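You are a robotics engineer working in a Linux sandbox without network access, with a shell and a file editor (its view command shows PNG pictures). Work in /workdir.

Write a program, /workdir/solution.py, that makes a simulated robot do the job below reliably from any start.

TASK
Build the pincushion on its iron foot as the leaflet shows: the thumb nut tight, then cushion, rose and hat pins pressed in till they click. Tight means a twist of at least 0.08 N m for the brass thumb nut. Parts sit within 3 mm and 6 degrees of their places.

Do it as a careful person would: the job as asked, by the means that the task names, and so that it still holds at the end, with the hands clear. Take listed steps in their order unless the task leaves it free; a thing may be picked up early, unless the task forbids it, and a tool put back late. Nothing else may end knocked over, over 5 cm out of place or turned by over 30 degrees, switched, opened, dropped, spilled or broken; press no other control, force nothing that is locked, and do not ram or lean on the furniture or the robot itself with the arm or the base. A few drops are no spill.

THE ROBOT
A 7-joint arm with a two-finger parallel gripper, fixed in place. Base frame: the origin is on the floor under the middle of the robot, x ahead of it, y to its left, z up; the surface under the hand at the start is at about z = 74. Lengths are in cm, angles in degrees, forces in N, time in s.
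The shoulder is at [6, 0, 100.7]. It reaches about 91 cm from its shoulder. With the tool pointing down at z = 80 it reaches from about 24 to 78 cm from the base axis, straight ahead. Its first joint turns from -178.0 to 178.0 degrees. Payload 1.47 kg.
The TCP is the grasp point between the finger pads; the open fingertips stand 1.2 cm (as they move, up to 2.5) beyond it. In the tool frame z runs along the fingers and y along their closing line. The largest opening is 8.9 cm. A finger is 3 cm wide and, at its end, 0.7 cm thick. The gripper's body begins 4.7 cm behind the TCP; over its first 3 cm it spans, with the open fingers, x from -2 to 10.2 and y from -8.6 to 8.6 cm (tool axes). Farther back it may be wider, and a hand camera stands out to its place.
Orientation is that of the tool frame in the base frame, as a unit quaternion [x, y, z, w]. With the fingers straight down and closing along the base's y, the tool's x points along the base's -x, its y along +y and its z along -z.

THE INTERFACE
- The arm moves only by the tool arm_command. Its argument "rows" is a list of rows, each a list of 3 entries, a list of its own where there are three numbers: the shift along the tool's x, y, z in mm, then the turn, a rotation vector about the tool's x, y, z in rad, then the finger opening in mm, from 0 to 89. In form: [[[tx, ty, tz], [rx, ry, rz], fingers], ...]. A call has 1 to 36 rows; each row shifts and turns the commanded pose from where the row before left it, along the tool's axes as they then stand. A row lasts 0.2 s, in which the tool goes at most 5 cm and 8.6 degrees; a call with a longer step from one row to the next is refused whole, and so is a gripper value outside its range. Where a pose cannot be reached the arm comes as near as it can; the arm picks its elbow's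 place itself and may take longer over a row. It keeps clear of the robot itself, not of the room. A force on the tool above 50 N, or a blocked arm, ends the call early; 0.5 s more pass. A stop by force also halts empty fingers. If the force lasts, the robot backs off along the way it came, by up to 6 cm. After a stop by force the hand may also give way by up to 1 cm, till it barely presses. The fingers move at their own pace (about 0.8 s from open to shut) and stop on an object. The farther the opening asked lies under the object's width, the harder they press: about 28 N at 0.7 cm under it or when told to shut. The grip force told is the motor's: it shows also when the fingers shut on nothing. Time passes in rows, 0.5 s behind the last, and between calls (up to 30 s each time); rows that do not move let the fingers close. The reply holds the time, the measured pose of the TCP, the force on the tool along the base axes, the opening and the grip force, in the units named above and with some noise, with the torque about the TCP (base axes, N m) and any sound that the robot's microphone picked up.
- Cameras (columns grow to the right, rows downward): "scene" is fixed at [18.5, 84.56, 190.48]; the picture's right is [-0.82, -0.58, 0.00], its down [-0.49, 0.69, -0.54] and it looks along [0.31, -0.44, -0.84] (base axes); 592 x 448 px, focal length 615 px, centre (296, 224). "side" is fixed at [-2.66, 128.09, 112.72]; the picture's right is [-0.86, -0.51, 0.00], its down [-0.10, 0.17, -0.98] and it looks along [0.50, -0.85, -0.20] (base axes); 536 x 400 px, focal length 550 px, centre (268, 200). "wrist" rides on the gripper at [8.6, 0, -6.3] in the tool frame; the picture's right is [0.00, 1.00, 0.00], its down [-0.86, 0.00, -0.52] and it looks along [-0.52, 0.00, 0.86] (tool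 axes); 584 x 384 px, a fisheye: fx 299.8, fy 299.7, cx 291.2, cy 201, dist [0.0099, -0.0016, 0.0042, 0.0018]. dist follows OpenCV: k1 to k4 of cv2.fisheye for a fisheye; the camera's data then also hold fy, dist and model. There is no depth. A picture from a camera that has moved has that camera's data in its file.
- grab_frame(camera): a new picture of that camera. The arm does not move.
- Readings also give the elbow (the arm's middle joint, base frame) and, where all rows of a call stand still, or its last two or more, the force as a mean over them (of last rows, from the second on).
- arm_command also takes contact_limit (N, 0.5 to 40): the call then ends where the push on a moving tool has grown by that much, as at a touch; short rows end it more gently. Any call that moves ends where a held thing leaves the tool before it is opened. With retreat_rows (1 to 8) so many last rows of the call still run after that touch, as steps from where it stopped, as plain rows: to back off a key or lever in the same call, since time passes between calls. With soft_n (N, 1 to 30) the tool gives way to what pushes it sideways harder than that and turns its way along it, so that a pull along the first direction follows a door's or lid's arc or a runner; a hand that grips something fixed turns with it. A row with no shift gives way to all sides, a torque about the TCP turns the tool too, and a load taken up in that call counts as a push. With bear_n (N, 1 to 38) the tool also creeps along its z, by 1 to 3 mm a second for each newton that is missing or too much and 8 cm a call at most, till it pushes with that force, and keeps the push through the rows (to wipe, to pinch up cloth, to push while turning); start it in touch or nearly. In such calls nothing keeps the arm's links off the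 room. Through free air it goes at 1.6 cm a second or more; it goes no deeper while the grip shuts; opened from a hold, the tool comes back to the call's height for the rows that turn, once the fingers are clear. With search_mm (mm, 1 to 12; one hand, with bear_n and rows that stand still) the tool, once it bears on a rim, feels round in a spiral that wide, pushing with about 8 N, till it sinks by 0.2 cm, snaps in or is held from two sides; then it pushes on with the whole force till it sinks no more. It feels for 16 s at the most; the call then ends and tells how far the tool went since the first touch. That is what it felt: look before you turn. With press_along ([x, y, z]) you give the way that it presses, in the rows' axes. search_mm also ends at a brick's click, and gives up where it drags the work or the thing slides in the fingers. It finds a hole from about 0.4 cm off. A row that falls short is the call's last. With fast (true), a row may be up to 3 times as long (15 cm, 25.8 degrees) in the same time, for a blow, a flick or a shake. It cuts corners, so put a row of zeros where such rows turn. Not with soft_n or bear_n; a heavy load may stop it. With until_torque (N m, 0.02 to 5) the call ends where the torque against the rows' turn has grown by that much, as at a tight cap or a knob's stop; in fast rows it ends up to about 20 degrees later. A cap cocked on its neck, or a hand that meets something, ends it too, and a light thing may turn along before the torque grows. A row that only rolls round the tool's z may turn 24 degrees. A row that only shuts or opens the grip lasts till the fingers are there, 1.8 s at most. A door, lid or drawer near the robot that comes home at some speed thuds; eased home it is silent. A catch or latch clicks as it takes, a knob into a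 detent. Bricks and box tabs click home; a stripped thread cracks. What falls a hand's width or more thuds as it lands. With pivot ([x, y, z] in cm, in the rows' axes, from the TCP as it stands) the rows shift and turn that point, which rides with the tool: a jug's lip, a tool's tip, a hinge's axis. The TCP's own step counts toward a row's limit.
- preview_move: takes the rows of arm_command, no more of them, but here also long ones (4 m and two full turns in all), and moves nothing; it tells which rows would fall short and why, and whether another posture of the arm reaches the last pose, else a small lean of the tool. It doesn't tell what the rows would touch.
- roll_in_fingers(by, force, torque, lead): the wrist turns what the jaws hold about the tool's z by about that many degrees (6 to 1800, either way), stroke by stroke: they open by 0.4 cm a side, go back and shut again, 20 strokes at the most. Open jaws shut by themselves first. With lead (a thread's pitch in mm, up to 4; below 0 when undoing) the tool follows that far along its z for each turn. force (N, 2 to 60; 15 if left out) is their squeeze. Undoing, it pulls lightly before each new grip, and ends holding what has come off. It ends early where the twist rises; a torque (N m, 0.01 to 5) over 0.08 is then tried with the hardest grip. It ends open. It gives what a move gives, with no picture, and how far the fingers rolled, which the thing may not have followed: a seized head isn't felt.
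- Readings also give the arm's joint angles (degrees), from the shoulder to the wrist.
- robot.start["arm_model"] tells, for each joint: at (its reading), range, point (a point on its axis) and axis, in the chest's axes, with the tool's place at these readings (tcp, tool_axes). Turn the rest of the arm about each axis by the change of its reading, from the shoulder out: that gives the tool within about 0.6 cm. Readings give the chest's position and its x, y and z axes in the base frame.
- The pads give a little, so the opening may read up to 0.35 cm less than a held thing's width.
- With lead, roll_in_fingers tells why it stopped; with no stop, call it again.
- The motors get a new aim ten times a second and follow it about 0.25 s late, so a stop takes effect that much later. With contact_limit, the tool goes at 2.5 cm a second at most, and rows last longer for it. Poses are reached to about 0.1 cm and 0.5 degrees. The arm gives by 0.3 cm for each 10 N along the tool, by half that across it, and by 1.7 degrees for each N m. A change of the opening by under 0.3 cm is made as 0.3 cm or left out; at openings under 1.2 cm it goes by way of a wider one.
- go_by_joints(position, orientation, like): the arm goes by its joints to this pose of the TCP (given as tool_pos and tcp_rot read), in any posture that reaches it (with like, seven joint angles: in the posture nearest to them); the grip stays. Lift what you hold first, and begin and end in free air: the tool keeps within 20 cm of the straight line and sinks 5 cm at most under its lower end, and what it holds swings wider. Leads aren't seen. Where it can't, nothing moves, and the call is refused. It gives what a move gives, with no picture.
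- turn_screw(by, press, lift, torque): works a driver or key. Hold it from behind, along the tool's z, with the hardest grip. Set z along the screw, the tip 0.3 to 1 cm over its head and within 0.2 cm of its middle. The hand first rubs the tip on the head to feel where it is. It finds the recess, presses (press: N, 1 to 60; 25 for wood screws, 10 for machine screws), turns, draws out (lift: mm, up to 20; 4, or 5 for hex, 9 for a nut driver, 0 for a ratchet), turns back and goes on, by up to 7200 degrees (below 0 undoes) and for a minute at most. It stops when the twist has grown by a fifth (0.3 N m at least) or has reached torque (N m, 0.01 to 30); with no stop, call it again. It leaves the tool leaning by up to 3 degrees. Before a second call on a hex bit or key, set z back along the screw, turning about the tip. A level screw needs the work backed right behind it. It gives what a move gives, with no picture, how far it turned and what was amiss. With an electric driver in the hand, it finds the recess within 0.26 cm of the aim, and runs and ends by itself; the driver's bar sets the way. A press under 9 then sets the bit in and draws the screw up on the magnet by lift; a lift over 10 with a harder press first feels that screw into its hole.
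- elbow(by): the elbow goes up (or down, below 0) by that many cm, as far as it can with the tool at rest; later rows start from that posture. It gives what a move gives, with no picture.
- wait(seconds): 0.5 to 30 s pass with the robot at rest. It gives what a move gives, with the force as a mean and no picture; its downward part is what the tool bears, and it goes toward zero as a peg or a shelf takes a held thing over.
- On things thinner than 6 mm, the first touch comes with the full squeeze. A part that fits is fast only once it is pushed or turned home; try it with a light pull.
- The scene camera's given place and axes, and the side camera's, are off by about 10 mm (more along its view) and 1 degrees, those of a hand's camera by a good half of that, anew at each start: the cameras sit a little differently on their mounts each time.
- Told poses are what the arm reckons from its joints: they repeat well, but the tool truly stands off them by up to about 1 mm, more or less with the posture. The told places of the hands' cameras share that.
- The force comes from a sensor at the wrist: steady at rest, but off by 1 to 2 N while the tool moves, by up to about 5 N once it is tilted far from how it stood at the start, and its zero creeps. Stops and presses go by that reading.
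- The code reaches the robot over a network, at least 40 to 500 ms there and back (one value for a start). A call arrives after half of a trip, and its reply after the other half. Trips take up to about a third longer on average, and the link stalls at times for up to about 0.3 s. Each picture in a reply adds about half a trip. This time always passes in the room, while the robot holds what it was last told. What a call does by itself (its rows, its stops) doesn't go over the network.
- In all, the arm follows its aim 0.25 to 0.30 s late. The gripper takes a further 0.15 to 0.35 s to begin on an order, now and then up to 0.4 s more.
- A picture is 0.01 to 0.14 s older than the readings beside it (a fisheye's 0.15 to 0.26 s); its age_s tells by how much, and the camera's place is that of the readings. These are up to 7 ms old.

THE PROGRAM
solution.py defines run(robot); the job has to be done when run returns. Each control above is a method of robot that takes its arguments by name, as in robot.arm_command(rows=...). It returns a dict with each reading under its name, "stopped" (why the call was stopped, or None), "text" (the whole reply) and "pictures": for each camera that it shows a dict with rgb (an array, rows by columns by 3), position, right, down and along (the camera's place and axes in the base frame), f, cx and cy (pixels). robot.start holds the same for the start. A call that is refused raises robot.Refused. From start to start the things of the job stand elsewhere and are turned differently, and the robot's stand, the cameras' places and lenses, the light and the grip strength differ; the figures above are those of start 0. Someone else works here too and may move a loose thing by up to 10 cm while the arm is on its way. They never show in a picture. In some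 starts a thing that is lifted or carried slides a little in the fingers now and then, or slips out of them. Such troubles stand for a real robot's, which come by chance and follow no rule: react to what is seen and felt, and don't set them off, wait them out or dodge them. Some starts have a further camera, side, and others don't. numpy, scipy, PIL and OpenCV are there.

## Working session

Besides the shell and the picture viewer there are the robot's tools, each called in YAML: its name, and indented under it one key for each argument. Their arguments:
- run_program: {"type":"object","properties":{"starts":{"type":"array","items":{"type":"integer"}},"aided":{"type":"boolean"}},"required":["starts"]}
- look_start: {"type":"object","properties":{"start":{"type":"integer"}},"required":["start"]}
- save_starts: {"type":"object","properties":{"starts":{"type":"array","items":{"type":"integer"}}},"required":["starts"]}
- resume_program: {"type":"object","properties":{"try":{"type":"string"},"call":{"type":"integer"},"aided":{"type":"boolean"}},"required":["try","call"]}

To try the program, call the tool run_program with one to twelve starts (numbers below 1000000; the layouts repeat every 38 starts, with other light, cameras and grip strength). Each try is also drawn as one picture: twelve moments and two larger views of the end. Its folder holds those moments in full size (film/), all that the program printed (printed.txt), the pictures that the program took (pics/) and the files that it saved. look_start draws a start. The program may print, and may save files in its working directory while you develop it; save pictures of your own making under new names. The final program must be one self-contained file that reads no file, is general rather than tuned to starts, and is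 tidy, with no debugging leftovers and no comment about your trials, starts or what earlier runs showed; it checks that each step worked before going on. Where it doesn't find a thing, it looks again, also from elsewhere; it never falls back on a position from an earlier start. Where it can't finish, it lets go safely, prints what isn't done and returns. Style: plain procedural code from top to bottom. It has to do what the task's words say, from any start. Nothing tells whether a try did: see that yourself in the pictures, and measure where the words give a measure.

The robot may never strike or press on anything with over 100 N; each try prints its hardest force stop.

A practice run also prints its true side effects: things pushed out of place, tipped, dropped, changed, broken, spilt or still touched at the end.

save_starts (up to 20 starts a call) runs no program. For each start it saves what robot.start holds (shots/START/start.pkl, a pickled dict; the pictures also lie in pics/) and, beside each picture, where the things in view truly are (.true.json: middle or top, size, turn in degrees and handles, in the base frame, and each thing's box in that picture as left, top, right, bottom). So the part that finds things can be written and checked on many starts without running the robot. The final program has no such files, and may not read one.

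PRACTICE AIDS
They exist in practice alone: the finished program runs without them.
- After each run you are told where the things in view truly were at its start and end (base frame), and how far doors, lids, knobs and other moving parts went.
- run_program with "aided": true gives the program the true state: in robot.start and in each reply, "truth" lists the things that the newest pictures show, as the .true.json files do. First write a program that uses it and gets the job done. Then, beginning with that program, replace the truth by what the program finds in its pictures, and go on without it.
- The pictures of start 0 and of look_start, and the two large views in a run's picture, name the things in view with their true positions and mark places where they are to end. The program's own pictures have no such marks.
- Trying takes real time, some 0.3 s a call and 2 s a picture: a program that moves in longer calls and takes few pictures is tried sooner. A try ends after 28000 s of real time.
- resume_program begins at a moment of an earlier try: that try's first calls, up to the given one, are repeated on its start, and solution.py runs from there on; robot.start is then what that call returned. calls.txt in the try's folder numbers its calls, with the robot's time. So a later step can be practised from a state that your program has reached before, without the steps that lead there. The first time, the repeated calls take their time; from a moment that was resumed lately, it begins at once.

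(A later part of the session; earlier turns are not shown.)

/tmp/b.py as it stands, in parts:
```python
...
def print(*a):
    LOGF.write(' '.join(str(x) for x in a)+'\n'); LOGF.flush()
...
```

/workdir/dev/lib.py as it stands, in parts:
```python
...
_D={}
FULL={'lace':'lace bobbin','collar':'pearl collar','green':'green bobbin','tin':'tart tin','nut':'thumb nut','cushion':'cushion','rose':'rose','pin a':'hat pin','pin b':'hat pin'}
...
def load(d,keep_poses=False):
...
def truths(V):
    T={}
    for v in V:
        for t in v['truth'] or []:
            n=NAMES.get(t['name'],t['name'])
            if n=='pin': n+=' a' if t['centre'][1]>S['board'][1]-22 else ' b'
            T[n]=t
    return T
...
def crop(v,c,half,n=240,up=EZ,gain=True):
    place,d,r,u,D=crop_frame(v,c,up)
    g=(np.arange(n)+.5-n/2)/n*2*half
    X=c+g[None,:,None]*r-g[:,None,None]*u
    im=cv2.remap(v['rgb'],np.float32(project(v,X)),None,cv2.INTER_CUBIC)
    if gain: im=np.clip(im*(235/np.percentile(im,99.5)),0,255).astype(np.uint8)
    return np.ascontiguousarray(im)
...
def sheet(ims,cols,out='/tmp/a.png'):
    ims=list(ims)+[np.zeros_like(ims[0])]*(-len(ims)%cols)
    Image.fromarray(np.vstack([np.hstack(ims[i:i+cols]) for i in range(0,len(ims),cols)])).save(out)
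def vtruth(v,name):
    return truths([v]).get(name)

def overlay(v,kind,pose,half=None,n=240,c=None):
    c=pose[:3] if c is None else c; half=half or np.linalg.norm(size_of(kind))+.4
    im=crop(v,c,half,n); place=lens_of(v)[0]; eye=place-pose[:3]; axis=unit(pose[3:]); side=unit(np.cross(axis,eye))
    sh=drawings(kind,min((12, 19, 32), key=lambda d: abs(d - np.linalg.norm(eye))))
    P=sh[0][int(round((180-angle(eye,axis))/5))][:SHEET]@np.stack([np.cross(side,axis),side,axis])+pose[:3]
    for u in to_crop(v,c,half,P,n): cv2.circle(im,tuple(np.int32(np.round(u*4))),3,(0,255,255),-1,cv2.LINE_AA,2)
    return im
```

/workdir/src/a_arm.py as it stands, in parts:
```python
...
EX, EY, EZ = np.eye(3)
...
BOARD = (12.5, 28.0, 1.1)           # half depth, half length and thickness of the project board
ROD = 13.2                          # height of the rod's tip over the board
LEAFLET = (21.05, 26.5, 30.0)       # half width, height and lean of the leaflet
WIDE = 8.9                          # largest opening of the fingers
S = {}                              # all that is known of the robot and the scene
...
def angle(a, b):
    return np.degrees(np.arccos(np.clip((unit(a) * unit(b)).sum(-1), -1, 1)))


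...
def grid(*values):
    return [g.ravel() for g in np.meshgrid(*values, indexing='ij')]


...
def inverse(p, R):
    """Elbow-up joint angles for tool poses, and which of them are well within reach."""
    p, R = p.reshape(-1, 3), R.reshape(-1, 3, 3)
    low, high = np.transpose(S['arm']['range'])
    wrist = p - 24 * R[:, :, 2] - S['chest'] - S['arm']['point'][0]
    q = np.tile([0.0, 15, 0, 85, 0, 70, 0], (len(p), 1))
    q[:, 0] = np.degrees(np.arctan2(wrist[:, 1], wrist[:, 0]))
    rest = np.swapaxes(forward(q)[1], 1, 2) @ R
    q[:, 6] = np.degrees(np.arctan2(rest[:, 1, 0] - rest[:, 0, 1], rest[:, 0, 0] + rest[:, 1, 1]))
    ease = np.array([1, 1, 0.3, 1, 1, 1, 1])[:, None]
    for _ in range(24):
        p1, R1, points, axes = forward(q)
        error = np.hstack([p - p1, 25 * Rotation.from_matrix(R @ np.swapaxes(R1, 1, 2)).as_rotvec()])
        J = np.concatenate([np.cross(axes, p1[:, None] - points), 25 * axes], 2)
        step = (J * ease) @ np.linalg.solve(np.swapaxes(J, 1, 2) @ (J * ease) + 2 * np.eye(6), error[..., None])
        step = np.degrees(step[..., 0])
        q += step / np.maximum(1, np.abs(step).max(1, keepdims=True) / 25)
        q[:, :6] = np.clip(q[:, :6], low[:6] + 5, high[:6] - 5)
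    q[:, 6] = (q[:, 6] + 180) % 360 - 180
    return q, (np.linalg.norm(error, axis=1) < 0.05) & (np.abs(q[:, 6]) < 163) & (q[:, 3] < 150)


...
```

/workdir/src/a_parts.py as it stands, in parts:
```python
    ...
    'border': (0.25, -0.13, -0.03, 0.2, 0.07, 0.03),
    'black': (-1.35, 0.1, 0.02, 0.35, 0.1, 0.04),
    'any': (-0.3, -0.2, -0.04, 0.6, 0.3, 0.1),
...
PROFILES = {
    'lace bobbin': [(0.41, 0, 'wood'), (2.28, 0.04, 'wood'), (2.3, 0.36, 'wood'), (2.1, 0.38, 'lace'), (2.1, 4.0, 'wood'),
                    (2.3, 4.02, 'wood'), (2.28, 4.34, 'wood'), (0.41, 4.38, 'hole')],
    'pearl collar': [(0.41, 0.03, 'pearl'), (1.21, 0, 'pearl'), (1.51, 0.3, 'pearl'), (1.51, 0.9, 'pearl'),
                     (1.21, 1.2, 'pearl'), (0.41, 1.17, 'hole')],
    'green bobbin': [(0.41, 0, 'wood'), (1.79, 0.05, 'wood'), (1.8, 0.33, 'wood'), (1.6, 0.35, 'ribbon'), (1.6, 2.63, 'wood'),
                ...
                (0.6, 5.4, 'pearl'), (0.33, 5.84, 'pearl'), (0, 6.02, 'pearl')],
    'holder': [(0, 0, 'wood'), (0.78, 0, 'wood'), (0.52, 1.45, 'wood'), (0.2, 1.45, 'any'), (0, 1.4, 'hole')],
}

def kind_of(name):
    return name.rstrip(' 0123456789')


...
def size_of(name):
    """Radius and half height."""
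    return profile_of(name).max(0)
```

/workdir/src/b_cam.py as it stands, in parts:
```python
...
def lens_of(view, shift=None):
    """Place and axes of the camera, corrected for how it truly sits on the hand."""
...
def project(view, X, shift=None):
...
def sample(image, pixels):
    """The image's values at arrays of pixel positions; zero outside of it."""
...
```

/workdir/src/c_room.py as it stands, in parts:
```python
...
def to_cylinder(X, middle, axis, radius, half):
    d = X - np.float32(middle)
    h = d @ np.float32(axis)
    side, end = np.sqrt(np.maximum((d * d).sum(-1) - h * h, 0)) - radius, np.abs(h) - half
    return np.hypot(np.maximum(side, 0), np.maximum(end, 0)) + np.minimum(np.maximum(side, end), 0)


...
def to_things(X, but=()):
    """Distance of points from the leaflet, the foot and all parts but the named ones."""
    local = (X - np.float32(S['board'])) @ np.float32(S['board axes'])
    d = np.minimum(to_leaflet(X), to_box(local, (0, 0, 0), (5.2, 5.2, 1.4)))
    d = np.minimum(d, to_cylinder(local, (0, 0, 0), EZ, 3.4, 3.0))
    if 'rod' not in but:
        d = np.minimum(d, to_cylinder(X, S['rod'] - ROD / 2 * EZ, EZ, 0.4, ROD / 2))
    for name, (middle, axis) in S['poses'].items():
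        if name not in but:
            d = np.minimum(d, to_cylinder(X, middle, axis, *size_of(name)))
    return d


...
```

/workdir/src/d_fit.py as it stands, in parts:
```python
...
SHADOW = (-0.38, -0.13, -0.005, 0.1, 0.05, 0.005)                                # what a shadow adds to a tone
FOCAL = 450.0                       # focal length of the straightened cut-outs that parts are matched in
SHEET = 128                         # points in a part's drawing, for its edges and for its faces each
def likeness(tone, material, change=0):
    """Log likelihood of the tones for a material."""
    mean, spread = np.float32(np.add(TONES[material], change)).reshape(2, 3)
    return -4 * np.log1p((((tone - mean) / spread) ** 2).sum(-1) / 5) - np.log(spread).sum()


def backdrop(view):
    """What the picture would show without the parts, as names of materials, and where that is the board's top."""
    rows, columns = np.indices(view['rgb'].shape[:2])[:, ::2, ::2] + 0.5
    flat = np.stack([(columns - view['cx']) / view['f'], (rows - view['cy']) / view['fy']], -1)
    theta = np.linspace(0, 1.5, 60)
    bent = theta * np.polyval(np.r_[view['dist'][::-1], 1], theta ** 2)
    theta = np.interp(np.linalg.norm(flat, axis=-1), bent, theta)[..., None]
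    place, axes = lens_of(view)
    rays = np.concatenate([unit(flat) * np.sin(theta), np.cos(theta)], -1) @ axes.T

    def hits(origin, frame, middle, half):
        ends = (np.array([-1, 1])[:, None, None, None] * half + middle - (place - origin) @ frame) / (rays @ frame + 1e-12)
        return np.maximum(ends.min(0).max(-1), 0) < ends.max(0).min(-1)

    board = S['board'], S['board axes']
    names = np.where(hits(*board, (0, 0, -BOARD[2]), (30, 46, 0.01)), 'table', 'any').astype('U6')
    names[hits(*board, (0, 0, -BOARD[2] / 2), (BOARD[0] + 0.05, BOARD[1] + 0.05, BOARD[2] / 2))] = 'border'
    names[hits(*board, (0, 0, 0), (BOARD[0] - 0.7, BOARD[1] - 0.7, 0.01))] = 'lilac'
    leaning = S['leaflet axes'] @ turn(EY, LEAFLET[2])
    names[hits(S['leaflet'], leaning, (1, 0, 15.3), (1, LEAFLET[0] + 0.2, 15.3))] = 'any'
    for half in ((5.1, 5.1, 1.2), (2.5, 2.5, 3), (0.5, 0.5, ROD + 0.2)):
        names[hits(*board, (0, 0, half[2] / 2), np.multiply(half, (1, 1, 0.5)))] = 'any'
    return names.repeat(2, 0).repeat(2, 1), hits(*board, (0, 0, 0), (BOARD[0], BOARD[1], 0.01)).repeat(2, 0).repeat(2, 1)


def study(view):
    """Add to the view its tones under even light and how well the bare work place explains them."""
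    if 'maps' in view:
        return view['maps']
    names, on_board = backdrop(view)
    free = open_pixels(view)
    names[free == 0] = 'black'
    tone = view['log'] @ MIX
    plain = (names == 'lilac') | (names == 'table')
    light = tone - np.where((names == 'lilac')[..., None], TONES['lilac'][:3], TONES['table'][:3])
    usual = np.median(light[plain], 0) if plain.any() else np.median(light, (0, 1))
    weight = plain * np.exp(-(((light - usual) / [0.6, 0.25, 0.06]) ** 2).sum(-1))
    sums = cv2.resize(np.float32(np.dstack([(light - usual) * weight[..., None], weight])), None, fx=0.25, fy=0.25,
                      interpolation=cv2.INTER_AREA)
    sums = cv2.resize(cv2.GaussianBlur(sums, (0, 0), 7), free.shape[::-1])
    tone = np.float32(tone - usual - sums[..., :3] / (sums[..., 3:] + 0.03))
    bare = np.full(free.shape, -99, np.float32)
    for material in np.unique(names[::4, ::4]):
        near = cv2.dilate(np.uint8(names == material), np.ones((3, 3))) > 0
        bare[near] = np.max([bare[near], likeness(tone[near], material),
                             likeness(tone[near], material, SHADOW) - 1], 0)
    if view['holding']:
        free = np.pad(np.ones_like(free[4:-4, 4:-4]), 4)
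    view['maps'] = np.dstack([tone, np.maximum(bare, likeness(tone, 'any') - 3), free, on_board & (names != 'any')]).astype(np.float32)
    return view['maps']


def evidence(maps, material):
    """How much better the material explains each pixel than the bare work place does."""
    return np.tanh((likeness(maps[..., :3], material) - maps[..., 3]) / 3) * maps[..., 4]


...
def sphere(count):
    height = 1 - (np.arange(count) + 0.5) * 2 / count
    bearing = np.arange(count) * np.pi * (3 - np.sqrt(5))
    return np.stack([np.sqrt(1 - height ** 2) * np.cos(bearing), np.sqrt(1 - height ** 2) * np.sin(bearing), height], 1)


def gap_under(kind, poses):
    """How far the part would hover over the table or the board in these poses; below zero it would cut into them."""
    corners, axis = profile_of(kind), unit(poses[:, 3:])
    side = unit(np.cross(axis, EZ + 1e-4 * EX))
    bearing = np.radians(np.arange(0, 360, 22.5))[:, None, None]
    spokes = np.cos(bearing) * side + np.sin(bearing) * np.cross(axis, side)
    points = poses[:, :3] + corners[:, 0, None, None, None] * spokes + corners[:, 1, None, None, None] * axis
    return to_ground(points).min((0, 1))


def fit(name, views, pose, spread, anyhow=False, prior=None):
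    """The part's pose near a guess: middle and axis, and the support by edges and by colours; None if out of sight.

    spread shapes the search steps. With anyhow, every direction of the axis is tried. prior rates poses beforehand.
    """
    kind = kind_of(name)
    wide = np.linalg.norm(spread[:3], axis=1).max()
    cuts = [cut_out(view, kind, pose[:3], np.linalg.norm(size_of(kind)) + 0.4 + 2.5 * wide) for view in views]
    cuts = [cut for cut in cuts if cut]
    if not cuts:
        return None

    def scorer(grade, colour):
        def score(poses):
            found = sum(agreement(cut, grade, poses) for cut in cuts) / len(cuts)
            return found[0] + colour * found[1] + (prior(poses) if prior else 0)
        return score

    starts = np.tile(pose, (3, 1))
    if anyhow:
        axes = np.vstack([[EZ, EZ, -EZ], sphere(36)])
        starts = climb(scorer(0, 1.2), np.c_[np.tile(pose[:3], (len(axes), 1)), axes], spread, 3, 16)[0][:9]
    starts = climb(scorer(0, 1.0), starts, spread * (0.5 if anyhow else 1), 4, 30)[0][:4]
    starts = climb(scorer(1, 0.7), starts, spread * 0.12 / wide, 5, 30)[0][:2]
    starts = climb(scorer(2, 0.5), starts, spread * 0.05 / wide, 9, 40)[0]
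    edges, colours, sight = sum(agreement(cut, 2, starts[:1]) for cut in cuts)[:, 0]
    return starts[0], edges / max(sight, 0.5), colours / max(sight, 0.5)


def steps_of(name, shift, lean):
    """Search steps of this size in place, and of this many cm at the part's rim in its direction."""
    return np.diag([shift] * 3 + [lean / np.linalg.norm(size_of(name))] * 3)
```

```bash
cd /workdir; python3 - <<'E'
import re
s=open('src/a_arm.py').read()
s=s.replace("LEAFLET = (21.05","HOLDERS = ((-5.5, -19.5), (-5.5, -24.3), (-7.0, 21.0))   # the stubs on the board, from its middle\nLEAFLET = (21.05")
s=s.replace("(np.abs(q[:, 6]) < 163)","(np.abs(q[:, 6]) < 168)")
open('src/a_arm.py','w').write(s)
s=open('src/a_parts.py').read()
s=s.replace("""    'holder': [(0, 0, 'wood'), (0.78, 0, 'wood'), (0.52, 1.45, 'wood'), (0.2, 1.45, 'any'), (0, 1.4, 'hole')],\n""","")
open('src/a_parts.py','w').write(s)
s=open('src/c_room.py').read()
s=s.replace("""    if 'rod' not in but:
""","""    for x, y in HOLDERS:
        d = np.minimum(d, to_cylinder(local, (x, y, 0), EZ, 0.75, 1.45))
    if 'rod' not in but:
""")
open('src/c_room.py','w').write(s)
s=open('src/d_fit.py').read()
s=s.replace("""    return names.repeat(2, 0)""","""    for x, y in HOLDERS:
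        names[hits(*board, (x, y, 0.75), (0.65, 0.65, 0.75))] = 'any'
    return names.repeat(2, 0)""")
open('src/d_fit.py','w').write(s)
E
cat > src/d_find.py <<'E'
E
rm src/d_find.py
cat > src/d_locate.py <<'E'

# ---------------------------------------------------------------- finding the parts

def ground_at(X):
    """The points brought down onto the table or the board."""
    on_board = (np.abs(((X - S['board']) @ S['board axes'])[..., :2]) < BOARD[:2]).all(-1)
    return X * [1, 1, 0] + (S['board'][2] - BOARD[2] * ~on_board)[..., None] * EZ


def likely_places(name, views, count):
    """Free places where the views best show the part's colours."""
    radius, half = size_of(name)
    x, y = np.arange(-26, 26, 0.5), np.arange(-46, 46, 0.5)
    places = ground_at(np.stack(grid(x, y, [0]), -1) + S['board']) + min(radius, half) * EZ
    materials = {point[2] for point in PROFILES[kind_of(name)]} - {'any', 'hole', 'stem'}
    total, weight = 0, 0.5
    for view in views:
        maps = study(view)
        shades = np.max([evidence(maps, material) for material in materials], 0)
        pixels = project(view, places)
        size = radius * view['f'] / np.linalg.norm(places - lens_of(view)[0], axis=1)
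        blurs = np.array([1.5, 3, 6, 12, 24])
        blurred = np.stack([sample(cv2.GaussianBlur(shades, (0, 0), blur), pixels) for blur in blurs], 1)
        k = np.abs(np.log(0.45 * size[:, None] / blurs)).argmin(1)
        seen = sample(maps[..., 4].copy(), pixels)
        total, weight = total + seen * blurred[np.arange(len(k)), k], weight + seen
    room = to_things(places, [name]) > 0.45 * min(radius, half)
    worth = np.where(room & (weight > 1.4), total / weight, -9)
    found = []
    while len(found) < count and worth.max() > -0.3:
        found.append(places[worth.argmax()])
        worth[np.linalg.norm(places - found[-1], axis=1) < radius + 0.8] = -9
    return found


def best_views(views, middle, count):
    """The views that show a spot nearest and free of the fingers."""
    sight = [sample(study(view)[..., 4].copy(), project(view, middle + 1.5 * sphere(12))).mean() ** 2
             / np.linalg.norm(lens_of(view)[0] - middle) for view in views]
    return [views[k] for k in np.argsort(sight)[::-1][:count] if sight[k] > 0]


def resting(name):
    """Rates poses of a loose part: it doesn't cut into the ground, and seldom hovers over it."""
    def prior(poses):
        gap = gap_under(name, poses)
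        return -0.5 * np.clip(-gap - 0.1, 0, 2) - 0.1 * np.clip(gap - 0.3, 0, 3)
    return prior


def rating(found):
    return -9 if found is None else found[1] + 0.4 * found[2]


def search(name, views):
    """The best of the part's fits at all likely places."""
    places = likely_places(name, views, 4)
    if kind_of(name) == 'hat pin':
        stubs = S['board'] + np.c_[HOLDERS, [0.3 + size_of(name)[1]] * len(HOLDERS)] @ S['board axes'].T
        places += list(stubs[to_things(stubs, [name]) > 0.5])
    fits = [fit(name, best_views(views, place, 4), np.r_[place, EZ], steps_of(name, 0.5, 0.45), True, resting(name))
            for place in places]
    return sorted([found for found in fits if found and to_things(found[0][:3], [name]) > 0], key=rating)[::-1]

E
cat > dev/evalloc.py <<'E'
exec(open('/workdir/dev/lib.py').read())
import time
from multiprocessing import Pool
cv2.setNumThreads(1)
SH={v:k for k,v in FULL.items()}
def job(d):
    V=load(d); W=[v for v in V if v['tag']=='survey']; T=truths(W); out=[d]; t0=time.time()
    for n in ['cushion','lace bobbin','tart tin','green bobbin','thumb nut','hat pin 1','hat pin 2','pearl collar','rose']:
        F=search(n,W)
        if not F: out.append(n+' NONE'); continue
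        S['poses'][n]=(F[0][0][:3],F[0][0][3:])
        t=min([T[k] for k in T if k in FULL and FULL[k]==kind_of(n)] or [dict(centre=[0,0,0],tilt=0)],key=lambda t:np.linalg.norm(t['centre']-F[0][0][:3]))
        e=np.linalg.norm(t['centre']-F[0][0][:3]); k=[f for f in F[1:] if np.linalg.norm(f[0][:3]-F[0][0][:3])>2]
        out.append('%s%s %.1f %d/%d r%.2f/%.2f'%('**' if e>.5 else '',n[:5],e,angle(F[0][0][3:],EZ),t['tilt'],rating(F[0]),rating(k[0]) if k else 0))
    return ' | '.join(out)+' %.0fs'%(time.time()-t0)
if __name__=='__main__':
    with Pool(2) as P:
        for r in P.map(job,sorted(glob.glob(sys.argv[1]))): print(r[5:])
E
sed -i "s/def gap_under(kind, poses):/def gap_under(name, poses):/; s/corners, axis = profile_of(kind), unit(poses\[:, 3:\])/corners, axis = profile_of(name), unit(poses[:, 3:])/" src/d_fit.py
time python3 dev/evalloc.py 'runs/01[23]_*'
```

```text
012_start43 | cushi 0.2 0/0 r0.69/0.03 | lace  0.1 89/90 r0.72/0.05 | tart  0.1 0/0 r1.05/-0.10 | green 0.1 0/0 r0.77/0.01 | thumb 0.1 1/0 r0.67/-0.00 | hat p 0.1 0/0 r0.31/0.25 | hat p 0.1 0/0 r0.25/0.24 | pearl 0.1 1/0 r0.61/0.00 | rose 0.2 29/38 r0.48/0.00 14s
012_start63 | cushi 0.2 0/0 r0.75/0.21 | lace  0.2 0/0 r0.84/0.08 | tart  0.2 0/0 r1.11/0.00 | green 0.2 0/0 r0.86/0.07 | **thumb 0.6 163/0 r0.47/0.04 | hat p 0.2 0/0 r0.38/0.34 | **hat p 47.0 68/0 r0.32/0.25 | pearl 0.2 177/0 r0.62/0.00 | rose 0.2 10/0 r0.56/0.00 13s
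013_start40 | cushi 0.1 1/0 r0.65/0.15 | lace  0.1 179/0 r0.79/0.03 | tart  0.1 1/0 r0.89/0.00 | green 0.1 0/0 r0.71/0.16 | thumb 0.1 176/180 r0.59/-0.01 | hat p 0.1 0/0 r0.30/0.23 | **hat p 19.2 74/0 r0.25/0.21 | pearl 0.2 4/0 r0.55/0.31 | rose 0.2 17/0 r0.50/0.00 14s
013_start41 | cushi 0.3 25/26 r0.65/0.17 | lace  0.1 179/0 r0.83/0.05 | tart  0.1 0/0 r1.12/0.00 | green 0.2 19/22 r0.66/-0.01 | thumb 0.1 2/0 r0.75/0.00 | hat p 0.2 4/0 r0.35/0.29 | **hat p 37.4 67/0 r0.24/0.24 | pearl 0.1 0/0 r0.69/0.00 | rose 0.2 14/0 r0.36/0.00 13s
013_start42 | cushi 0.0 18/19 r0.60/0.08 | lace  0.1 20/22 r0.73/0.04 | tart  0.1 0/0 r0.99/0.00 | green 0.1 0/0 r0.79/-0.01 | thumb 0.1 3/0 r0.70/0.05 | hat p 0.1 0/0 r0.34/0.26 | **hat p 47.1 67/0 r0.40/0.26 | pearl 0.1 2/0 r0.65/0.00 | rose 0.2 8/0 r0.51/0.00 13s
013_start47 | cushi 0.1 2/0 r0.68/-0.06 | lace  0.2 122/58 r0.51/0.26 | tart  0.2 1/0 r0.93/0.00 | green 0.1 0/0 r0.78/0.10 | thumb 0.2 1/0 r0.59/-0.03 | hat p 0.2 1/0 r0.32/0.28 | **hat p 23.3 67/0 r0.29/0.17 | pearl 0.2 1/0 r0.64/0.00 | rose 0.2 38/39 r0.33/0.00 12s
013_start49 | cushi 0.1 0/0 r0.72/0.17 | lace  0.1 0/0 r0.76/0.07 | tart  0.1 0/0 r0.99/0.00 | green 0.2 90/90 r0.39/0.08 | **thumb 0.6 164/0 r0.47/0.20 | hat p 0.0 0/0 r0.35/0.23 | hat p 0.0 0/0 r0.23/0.17 | pearl 0.1 2/0 r0.68/0.46 | rose 0.1 11/0 r0.58/-0.02 13s
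013_start50 | cushi 0.1 26/28 r0.71/0.13 | lace  0.1 0/0 r0.77/0.08 | tart  0.2 0/0 r1.05/0.00 | green 0.2 23/25 r0.61/0.04 | **thumb 0.6 158/0 r0.52/0.06 | hat p 0.1 0/0 r0.33/0.22 | hat p 0.2 0/0 r0.22/0.17 | pearl 0.1 1/0 r0.75/0.39 | rose 0.0 10/0 r0.55/0.00 12s
013_start53 | cushi 0.1 1/0 r0.70/0.12 | lace  0.1 179/0 r0.82/0.23 | tart  0.2 1/0 r1.04/0.00 | green 0.1 0/0 r0.75/0.06 | thumb 0.2 0/0 r0.65/0.05 | hat p 0.1 0/0 r0.34/0.30 | **hat p 37.1 75/0 r0.30/0.29 | **pearl 24.8 164/41 r0.35/0.00 | rose NONE 13s
013_start54 | cushi 0.1 0/0 r0.66/0.11 | lace  0.1 0/0 r0.73/0.05 | tart  0.1 1/0 r0.98/0.00 | green 0.2 178/0 r0.69/-0.01 | thumb 0.2 70/70 r0.39/-0.05 | hat p 0.1 0/0 r0.30/0.18 | hat p 0.1 0/0 r0.18/0.09 | pearl 0.1 1/0 r0.68/0.00 | rose 0.1 42/34 r0.43/0.00 13s
013_start58 | cushi 0.1 1/0 r0.72/0.15 | lace  0.0 0/0 r0.80/0.07 | tart  0.1 0/0 r1.04/0.20 | green 0.1 0/0 r0.82/0.02 | thumb 0.1 89/90 r0.58/-0.06 | hat p 0.1 1/0 r0.35/0.25 | **hat p 27.9 68/0 r0.28/0.24 | pearl 0.1 179/0 r0.73/0.00 | rose 0.1 7/0 r0.39/0.12 13s
013_start60 | cushi 0.2 3/0 r0.65/0.12 | lace  0.2 0/0 r0.71/0.06 | tart  0.2 1/0 r0.87/0.00 | green 0.2 0/0 r0.76/0.01 | thumb 0.2 178/180 r0.60/-0.01 | **hat p 19.6 78/0 r0.33/0.33 | **hat p 46.3 67/0 r0.34/0.29 | pearl 0.1 2/0 r0.54/0.00 | rose 0.1 2/0 r0.44/0.00 14s
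013_start72 | cushi 0.2 22/23 r0.66/0.16 | lace  0.0 0/0 r0.73/0.31 | tart  0.1 1/0 r1.01/0.30 | green 0.1 1/0 r0.72/-0.02 | **thumb 0.6 162/0 r0.48/0.00 | hat p 0.1 0/0 r0.32/0.31 | **hat p 46.5 67/0 r0.33/0.31 | **pearl 59.2 66/0 r0.16/0.14 | **rose 50.2 63/158 r1.04/0.13 11s
013_start74 | cushi 0.0 2/0 r0.71/0.10 | lace  0.1 179/0 r0.67/0.07 | tart  0.1 0/0 r0.93/0.00 | green 0.1 87/90 r0.33/-0.01 | thumb 0.3 162/70 r0.32/-0.02 | hat p 0.1 1/0 r0.34/0.31 | hat p 0.0 0/0 r0.27/0.20 | pearl 0.0 177/0 r0.69/0.12 | rose 0.1 9/0 r0.45/-0.03 13s
real	1m45.461s
user	3m4.782s
sys	0m0.573s
```

```bash
cd /workdir; cat > /tmp/l.py <<'E'
exec(open('/workdir/dev/lib.py').read())
ims=[]
for d,names in (('runs/013_start53',['collar']),('runs/013_start72',['collar','rose'])):
    V=load(d); W=[v for v in V if v['tag']=='survey']; T=truths(W)
    for n in names:
        c=np.array(T[n]['centre']); print(d,n,c-S['board'],T[n]['tilt'],[np.round(p-S['board'],1) for p in likely_places(FULL[n],W,8)])
        B=best_views(W,c,4)
        for v in B: ims.append(crop(v,c,5,n=200))
        for v in B:
            e=evidence(study(v),'pearl' if n=='collar' else 'petal'); ims.append(crop(dict(v,rgb=np.uint8(np.dstack([e*127+128]*3))),c,5,n=200,gain=False))
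sheet(ims,8)
E
python3 /tmp/l.py
```

```text
runs/013_start53 collar [13.39 13.75  0.1 ] 41 [array([  7.5, -12. ,   0.6]), array([ 5.5, 20.5,  0.6]), array([  5. , -11.5,   0.6]), array([13.5, 14. , -0.5]), array([-9. ,  3. ,  0.6]), array([  6. , -14. ,   0.6]), array([25.5, 21.5, -0.5]), array([ 20. , -21.5,  -0.5])]
runs/013_start72 collar [-4.5  26.06  0.61] 0 [array([  7. , -13. ,   0.6]), array([ 23.5, -28.5,  -0.5]), array([  6. , -10.5,   0.6]), array([ 25. , -30.5,  -0.5]), array([ 19.5, -24. ,  -0.5]), array([ 4. , 21.5,  0.6]), array([  4.5, -12.5,   0.6]), array([-4.5, 26. ,  0.6])]
runs/013_start72 rose [-17.    -3.64  -0.09] 158 [array([  7. , -13. ,   1.1]), array([ 4. , 21.5,  1.1]), array([  6.5, -10.5,   1.1]), array([  4.5, -12. ,   1.1]), array([ 23. , -27.5,   0. ]), array([ 24.5, -29.5,   0. ]), array([ 25.5, -32. ,   0. ]), array([  8. , -19. ,   1.1])]
```

View /tmp/a.png

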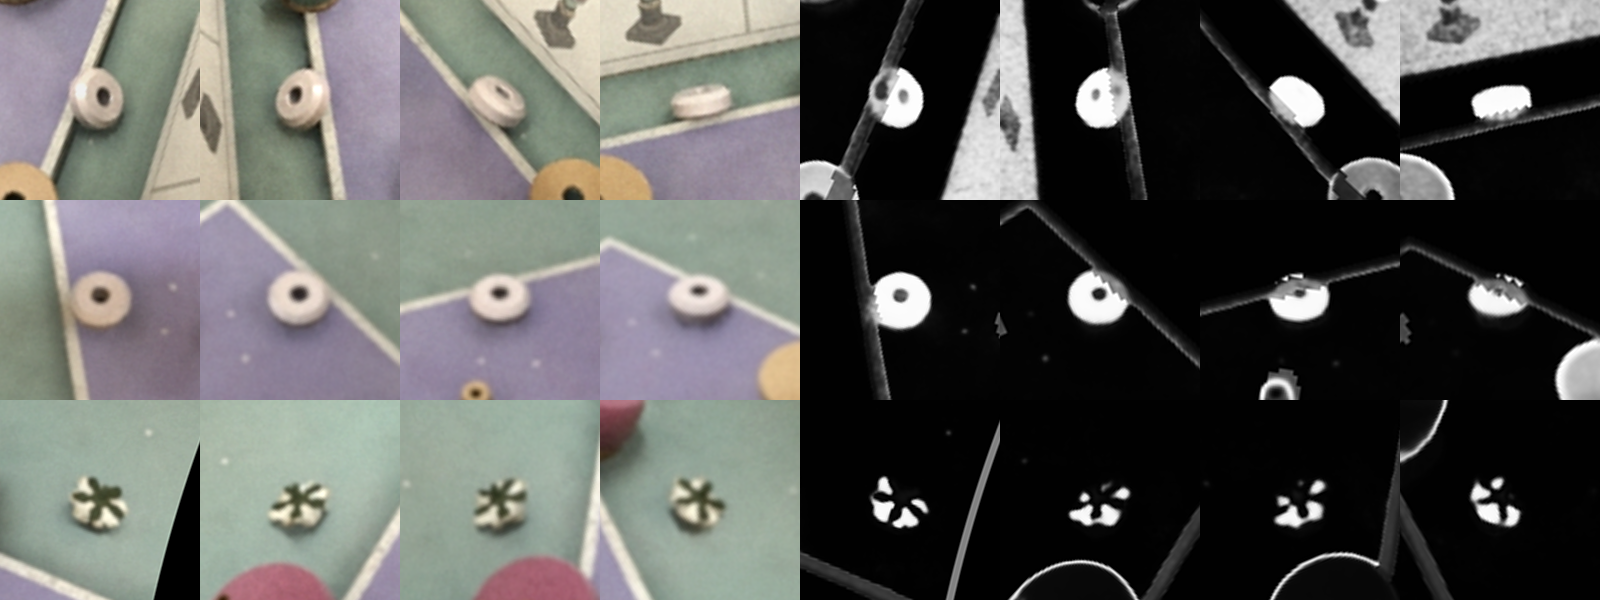

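```bash
cd /workdir; python3 - <<'E'
s=open('src/a_parts.py').read()
s=s.replace("    'black':","    'paper': (0.25, -0.17, -0.03, 0.28, 0.08, 0.03),\n    'black':")
open('src/a_parts.py','w').write(s)
s=open('src/d_fit.py').read()
s=s.replace("(1, LEAFLET[0] + 0.2, 15.3))] = 'any'","(1, LEAFLET[0] + 0.2, 15.3))] = 'paper'")
s=s.replace("on_board & (names != 'any')","on_board & ~np.isin(names, ['any', 'paper'])")
s=s.replace("""    if not cuts:
        return None
""","""    if len(cuts) < min(2, len(views)) or not cuts:
        return None
""")
open('src/d_fit.py','w').write(s)
s=open('src/d_locate.py').read()
s=s.replace("- {'any', 'hole', 'stem'}","- {'any', 'hole'}")
a=s.index("def search(")
s=s[:a]+'''def search(name, views):
    """The best of the part's fits at all likely places."""
    if kind_of(name) == 'hat pin':
        stubs = S['board'] + np.c_[HOLDERS, [0.3 + size_of(name)[1]] * len(HOLDERS)] @ S['board axes'].T
        fits = [fit(name, best_views(views, stub, 4), np.r_[stub, EZ], steps_of(name, 0.15, 0.1))
                for stub in stubs[to_things(stubs, [name]) > 0.5]]
        return sorted([found for found in fits if found], key=rating)[::-1]
    places = likely_places(name, views, 5)
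    fits = [fit(name, best_views(views, place, 4), np.r_[place, EZ], steps_of(name, 0.5, 0.45), True, resting(name))
            for place in places]
    return sorted([found for found in fits if found and to_things(found[0][:3], [name]) > 0], key=rating)[::-1]

'''
open('src/d_locate.py','w').write(s)
E
time python3 dev/evalloc.py 'runs/01[23]_*'
```

```text
012_start43 | cushi 0.2 0/0 r0.69/0.03 | lace  0.1 89/90 r0.72/0.05 | tart  0.1 0/0 r1.05/-0.14 | green 0.1 0/0 r0.77/-0.01 | **thumb 0.6 159/0 r0.53/-0.00 | hat p 0.1 0/0 r0.31/0.25 | hat p 0.1 0/0 r0.25/-0.02 | pearl 0.1 0/0 r0.52/0.19 | rose 0.2 29/38 r0.48/0.00 13s
012_start63 | cushi 0.2 0/0 r0.75/0.20 | lace  0.2 0/0 r0.84/0.08 | tart  0.2 1/0 r1.11/0.00 | green 0.2 0/0 r0.86/0.08 | **thumb 0.6 163/0 r0.47/0.04 | hat p 0.2 0/0 r0.38/0.25 | hat p 0.2 0/0 r0.25/-0.01 | pearl 0.2 0/0 r0.61/0.25 | rose 0.2 9/0 r0.56/0.29 12s
013_start40 | cushi 0.1 1/0 r0.65/0.15 | lace  0.1 179/0 r0.79/0.03 | tart  0.1 1/0 r0.89/-0.10 | green 0.1 0/0 r0.71/0.16 | thumb 0.1 176/180 r0.59/0.06 | hat p 0.1 0/0 r0.30/0.12 | hat p 0.1 0/0 r0.12/-0.19 | pearl 0.2 174/0 r0.55/0.31 | rose 0.2 12/0 r0.49/0.00 12s
013_start41 | cushi 0.3 25/26 r0.65/0.17 | lace  0.1 179/0 r0.83/0.05 | tart  0.1 0/0 r1.12/-0.15 | green 0.2 19/22 r0.66/-0.01 | thumb 0.1 2/0 r0.75/0.00 | hat p 0.2 4/0 r0.35/0.17 | hat p 0.1 0/0 r0.17/-0.14 | pearl 0.1 0/0 r0.70/0.00 | rose 0.2 14/0 r0.36/0.00 12s
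013_start42 | cushi 0.0 18/19 r0.60/0.08 | lace  0.1 20/22 r0.73/0.04 | tart  0.1 0/0 r0.99/0.00 | green 0.1 0/0 r0.79/-0.01 | thumb 0.1 2/0 r0.67/0.03 | hat p 0.1 0/0 r0.34/0.26 | hat p 0.1 0/0 r0.26/0.14 | pearl 0.1 178/0 r0.66/0.37 | rose 0.2 9/0 r0.51/0.00 13s
013_start47 | cushi 0.1 2/0 r0.68/-0.09 | lace  0.2 58/58 r0.44/0.02 | tart  0.2 1/0 r0.94/-0.02 | green 0.1 0/0 r0.78/0.10 | thumb 0.2 1/0 r0.59/-0.03 | hat p 0.2 0/0 r0.32/0.17 | hat p 0.1 0/0 r0.17/-0.36 | pearl 0.2 1/0 r0.65/0.12 | rose 0.2 38/39 r0.33/0.00 13s
013_start49 | cushi 0.1 0/0 r0.72/0.17 | lace  0.1 0/0 r0.76/0.07 | tart  0.1 0/0 r0.99/-0.11 | green 0.2 88/90 r0.39/0.07 | **thumb 0.6 164/0 r0.47/0.19 | hat p 0.0 0/0 r0.35/0.23 | hat p 0.0 0/0 r0.23/0.12 | pearl 0.1 2/0 r0.68/0.45 | rose 0.1 12/0 r0.58/0.00 13s
013_start50 | cushi 0.1 26/28 r0.71/0.14 | lace  0.1 0/0 r0.77/0.07 | tart  0.2 0/0 r1.05/-0.15 | green 0.2 156/25 r0.61/0.01 | thumb 0.2 2/0 r0.64/0.06 | hat p 0.1 0/0 r0.33/0.22 | hat p 0.2 0/0 r0.22/-0.04 | pearl 0.1 1/0 r0.75/0.39 | rose 0.0 10/0 r0.55/0.00 12s
013_start53 | cushi 0.1 1/0 r0.70/0.12 | lace  0.1 179/0 r0.82/0.00 | tart  0.2 1/0 r1.04/0.03 | green 0.1 0/0 r0.74/0.10 | thumb 0.2 0/0 r0.65/0.05 | hat p 0.1 0/0 r0.34/0.20 | hat p 0.1 0/0 r0.20/-0.31 | pearl 0.2 42/41 r0.58/0.35 | rose 0.2 8/0 r0.52/0.00 13s
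013_start54 | cushi 0.1 0/0 r0.66/0.11 | lace  0.1 0/0 r0.73/0.05 | tart  0.1 1/0 r0.98/0.01 | green 0.2 179/0 r0.69/-0.01 | thumb 0.2 70/70 r0.40/-0.05 | hat p 0.1 0/0 r0.30/0.18 | hat p 0.1 0/0 r0.18/0.10 | pearl 0.1 2/0 r0.68/0.17 | rose 0.1 42/34 r0.43/0.00 12s
013_start58 | cushi 0.1 1/0 r0.72/0.15 | lace  0.0 0/0 r0.80/0.03 | tart  0.1 0/0 r1.04/0.20 | green 0.1 0/0 r0.82/0.05 | thumb 0.1 89/90 r0.58/-0.06 | hat p 0.1 1/0 r0.35/0.24 | hat p 0.1 0/0 r0.24/-0.13 | pearl 0.1 0/0 r0.73/0.12 | rose 0.1 7/0 r0.39/0.00 13s
013_start60 | cushi 0.2 3/0 r0.65/0.12 | lace  0.2 0/0 r0.70/0.07 | tart  0.2 1/0 r0.86/-0.13 | green 0.2 0/0 r0.76/0.01 | thumb 0.2 178/180 r0.61/-0.01 | hat p 0.1 0/0 r0.29/0.20 | hat p 0.1 0/0 r0.20/-0.00 | pearl 0.1 1/0 r0.54/0.17 | rose 0.1 2/0 r0.44/0.00 13s
013_start72 | cushi 0.2 22/23 r0.66/0.16 | lace  0.0 0/0 r0.73/0.05 | tart  0.1 1/0 r1.01/0.14 | green 0.1 0/0 r0.72/-0.01 | **thumb 0.5 162/0 r0.48/0.00 | hat p 0.1 0/0 r0.32/0.13 | hat p 0.1 1/0 r0.13/-0.33 | pearl 0.0 1/0 r0.46/0.12 | **rose 0.6 104/158 r-0.04/0.00 12s
013_start74 | cushi 0.0 2/0 r0.71/0.07 | lace  0.1 179/0 r0.67/0.07 | tart  0.1 1/0 r0.92/-0.16 | green 0.1 87/90 r0.33/-0.01 | thumb 0.2 73/70 r0.35/-0.01 | hat p 0.1 0/0 r0.34/0.28 | hat p 0.0 0/0 r0.28/-0.01 | pearl 0.0 177/0 r0.69/0.23 | rose 0.1 13/0 r0.45/0.00 13s
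real	1m43.589s
user	2m59.763s
sys	0m0.523s
```

```bash
cd /workdir; cat > /tmp/l.py <<'E'
exec(open('/workdir/dev/lib.py').read())
ims=[]
V=load('runs/014_start42'); W=[v for v in V if v['tag']=='rose']; c=np.array(vtruth(W[0],'rose')['centre'])
for k in (0,3,10,14,22,30,38,44): ims.append(crop(W[k],c,2.1,n=200))
for d in ('runs/012_start43','runs/013_start47','runs/013_start54','runs/013_start72'):
    V=load(d); W=[v for v in V if v['tag']=='rose']; t=vtruth(W[0],'rose'); c=np.array(t['centre']); print(d,t,[int(90-angle(lens_of(v)[0]-c,EZ)) for v in W])
    pose,e,col=fit('rose',W,np.r_[c,EZ],steps_of('rose',.3,.4),True,resting('rose')); print(pose,angle(pose[3:],EZ),e,col)
    for v in W[:4]: ims.append(crop(v,c,2.1,n=200))
    for v in W[:4]: ims.append(overlay(v,'rose',pose,2.1,n=200,c=c))
sheet(ims,8)
E
python3 /tmp/l.py
```

```text
runs/012_start43 {'name': 'ivory paper rose', 'centre': [45.8, 16.2, 74.9], 'size': [3.0, 3.3, 2.2], 'yaw': 21.0, 'tilt': 38, 'foot_top_z': [72.7, 77.2]} [63, 37, 49, 48]
[45.89 15.99 74.88 -0.61  0.22  0.76] 40.357738064040284 0.017426806172732068 0.7317222296149202
runs/013_start47 {'name': 'ivory paper rose', 'centre': [45.8, 17.2, 74.9], 'size': [3.0, 3.3, 2.2], 'yaw': 37.0, 'tilt': 39, 'foot_top_z': [72.6, 77.2]} [53, 53, 40, 53]
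[45.96 17.16 74.82 -0.67  0.19  0.71] 44.39811021471453 0.01427544584887203 0.7558851617962036
runs/013_start54 {'name': 'ivory paper rose', 'centre': [45.0, 37.0, 75.0], 'size': [3.0, 3.3, 2.2], 'yaw': -111.0, 'tilt': 34, 'foot_top_z': [72.9, 77.2]} [53, 54, 54, 54]
[45.08 37.04 74.96 -0.68 -0.09  0.72] 43.674296822538764 0.08178135706468316 0.83602744179825
runs/013_start72 {'name': 'ivory paper rose', 'centre': [42.5, 14.3, 75.0], 'size': [3.0, 3.3, 2.2], 'yaw': -40.0, 'tilt': 158, 'foot_top_z': [73.3, 76.8]} [54, 54, 54, 54]
[42.56 14.29 75.07  0.35 -0.11 -0.93] 158.40540711862968 -0.03403205939484159 0.33227158894529046
```

View /tmp/a.png

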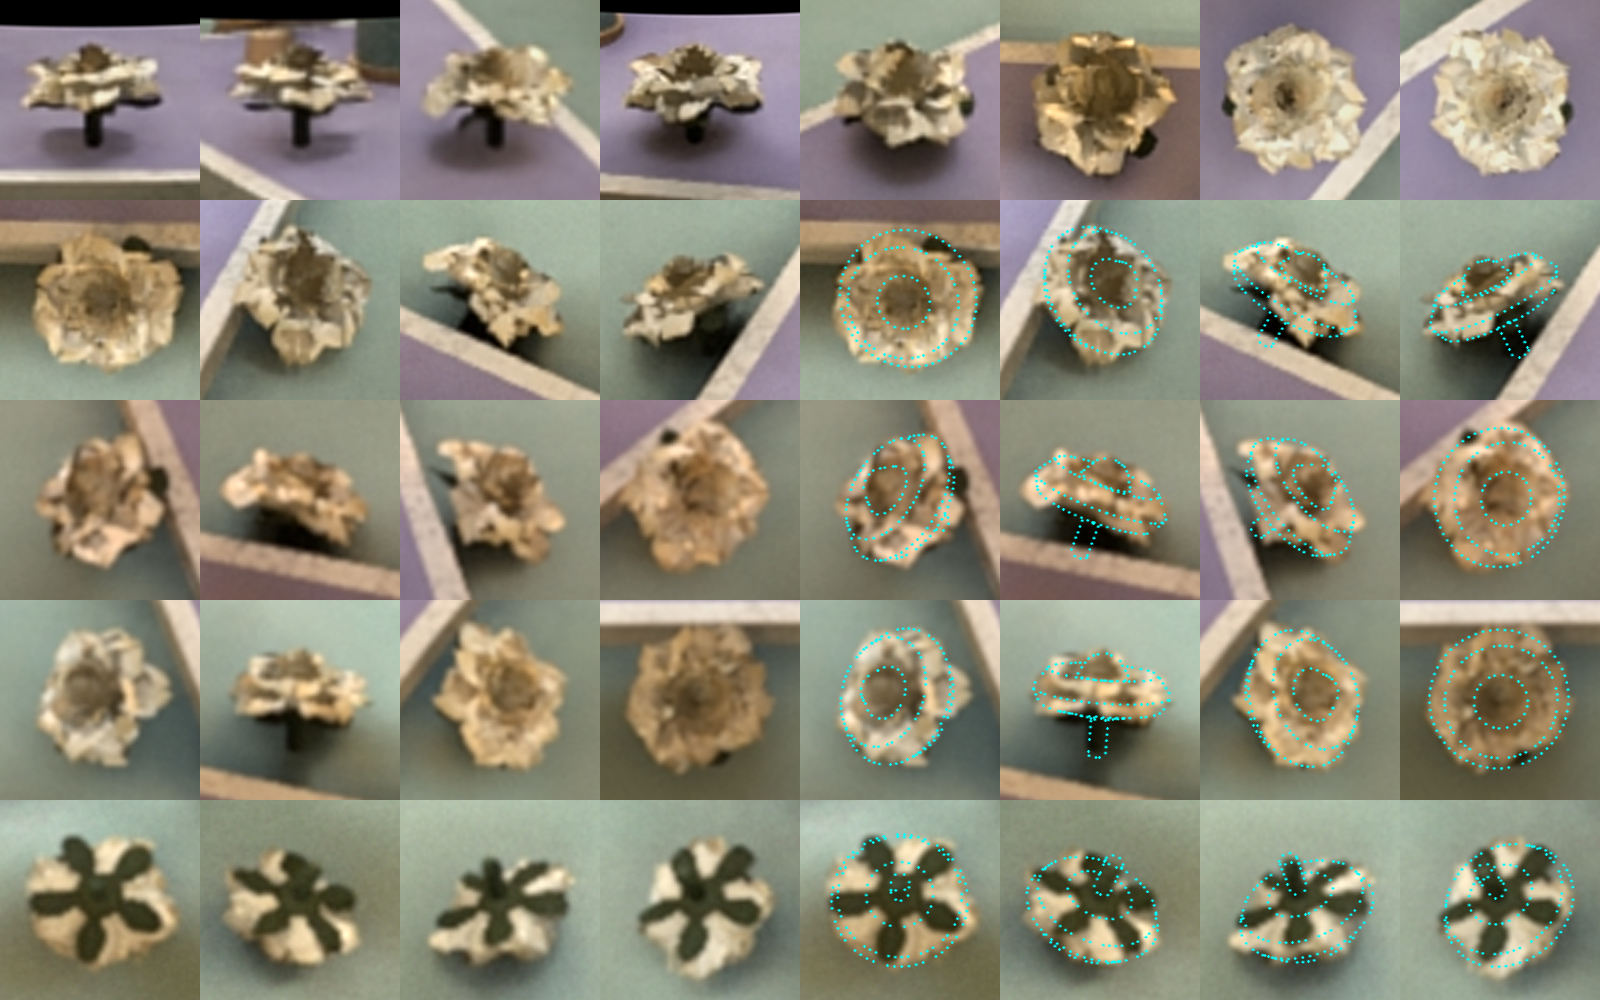

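```bash
cd /workdir; python3 - <<'E'
s=open('src/d_fit.py').read()
s=s.replace("""    return np.tanh((likeness(maps[..., :3], material) - maps[..., 3]) / 3) * maps[..., 4]""","""    like = np.max([likeness(maps[..., :3], one) for one in material.split()], 0)
    return np.tanh((like - maps[..., 3]) / 3) * maps[..., 4]""")
s=s.replace("""            return found[0] + colour * found[1] + (prior(poses) if prior else 0)""","""            return CRISP.get(kind, 1) * found[0] + colour * found[1] + (prior(poses) if prior else 0)""")
s=s.replace("FOCAL = 450.0 ","CRISP = {'rose': 0.3}               # how far the edges of a ragged part can be trusted\nFOCAL = 450.0 ")
open('src/d_fit.py','w').write(s)
E
cat > dev/evalrose.py <<'E'
exec(open('/workdir/dev/lib.py').read())
from multiprocessing import Pool
cv2.setNumThreads(1)
VAR={
'old':(1,PROFILES['rose']),
'old0':(0,PROFILES['rose']),
'a':(.3,[(0,0,'stem'),(.18,0,'stem'),(.18,.82,'stem'),(.55,.92,'petal stem'),(1.4,1.05,'petal bud'),(1.42,1.35,'petal bud'),(1.25,1.75,'petal bud'),(.5,1.85,'petal bud'),(.25,2.15,'petal bud'),(0,2.2,'petal bud')]),
'a0':(0,[(0,0,'stem'),(.18,0,'stem'),(.18,.82,'stem'),(.55,.92,'petal stem'),(1.4,1.05,'petal bud'),(1.42,1.35,'petal bud'),(1.25,1.75,'petal bud'),(.5,1.85,'petal bud'),(.25,2.15,'petal bud'),(0,2.2,'petal bud')]),
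'b':(.3,[(0,0,'stem'),(.18,0,'stem'),(.18,.82,'stem'),(.55,.92,'petal stem'),(1.45,1.05,'petal bud'),(1.45,1.25,'petal bud'),(1.35,1.7,'petal bud'),(.5,1.85,'bud'),(.25,2.15,'bud'),(0,2.2,'bud')]),
'c':(1,[(0,0,'stem'),(.18,0,'stem'),(.18,.82,'stem'),(.55,.92,'petal stem'),(1.4,1.05,'petal bud'),(1.42,1.35,'petal bud'),(1.25,1.75,'petal bud'),(.5,1.85,'petal bud'),(.25,2.15,'petal bud'),(0,2.2,'petal bud')]),
}
def job(d):
    V=load(d); W=[v for v in V if v['tag']=='rose']; t=vtruth(W[-1],'rose'); c=np.array(t['centre']); rng=np.random.default_rng(1); out={}
    sets=[W] if len(W)<6 else [[W[i] for i in rng.choice(len(W),4,replace=False)] for _ in range(6)]
    for k,(cr,pr) in VAR.items():
        PROFILES['rose']=pr; CRISP['rose']=cr; S['drawings']=_D.setdefault(k,{})
        for X in sets:
            pose,e,col=fit('rose',X,np.r_[c+rng.normal(0,.2,3),EZ],steps_of('rose',.3,.4),True,resting('rose'))
            out.setdefault(k,[]).append((angle(pose[3:],EZ)-t['tilt'],*(pose[:3]-c),e,col,t['tilt']))
    return out
if __name__=='__main__':
    with Pool(2) as P: R=P.map(job,sorted(glob.glob('runs/01[234]_*')))
    for k in VAR:
        A=np.array(sum([r[k] for r in R],[])); print(k,np.round(A[:,0]).astype(int),'rms %.1f'%np.sqrt((A[:,0]**2).mean()),A[:,1:4].mean(0),A[:,1:4].std(0),'e %.2f c %.2f/%.2f'%(A[:,4].mean(),A[:,5].min(),A[:,5].mean()))
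    print(A[:,6].astype(int))
E
time python3 dev/evalrose.py
```

```text
old [ 3  7 14  7  9  6  8 12  6 10  5  7  0  8 11  9  9  9 13  5  8 15 11 13  4  9] rms 8.9 [ 0.08 -0.   -0.03] [0.07 0.09 0.04] e 0.03 c 0.34/0.75
old0 [ 5  7  8  6  8  6  6  9 14  9  4  9  0  3  7  5  7  4  8  7  4 18 15 17  2  5] rms 8.5 [ 0.07  0.   -0.06] [0.06 0.08 0.03] e 0.01 c 0.35/0.77
a [ 2  8 12 16 13  0  9  8 11  8 11  9  3  3  2  6 10 10 10  3  5 12 13  5  3  9] rms 8.7 [ 0.06 -0.01 -0.02] [0.07 0.08 0.04] e 0.03 c 0.49/0.78
a0 [ 2  8 12 16 13  0  8  7 11  8 11 14  0  9  3  6  4  3  7  3  5 17 13  5  2  9] rms 8.9 [ 0.06 -0.01 -0.04] [0.06 0.08 0.03] e 0.01 c 0.49/0.78
b [ 2 11  8 11  8 -1 12  7  6  3  6  9  2  3  4  4 10  8  7  1  7 11 12  3  3 11] rms 7.5 [ 0.06 -0.   -0.04] [0.06 0.07 0.04] e 0.04 c 0.43/0.74
c [ 2  7 13 16 14 -2 13  8  8  3 12 17  3  4  8  5 13 14 10  3  4 13 13  1  3 10] rms 9.7 [ 0.06 -0.01 -0.01] [0.08 0.09 0.05] e 0.04 c 0.49/0.76
[ 38   0   0   0   0  39   0   0   0  34   0   0 158   0   0   0   0   0   0   0   0   0   0   0   0   0]
real	0m46.854s
user	1m7.940s
sys	0m0.704s
```

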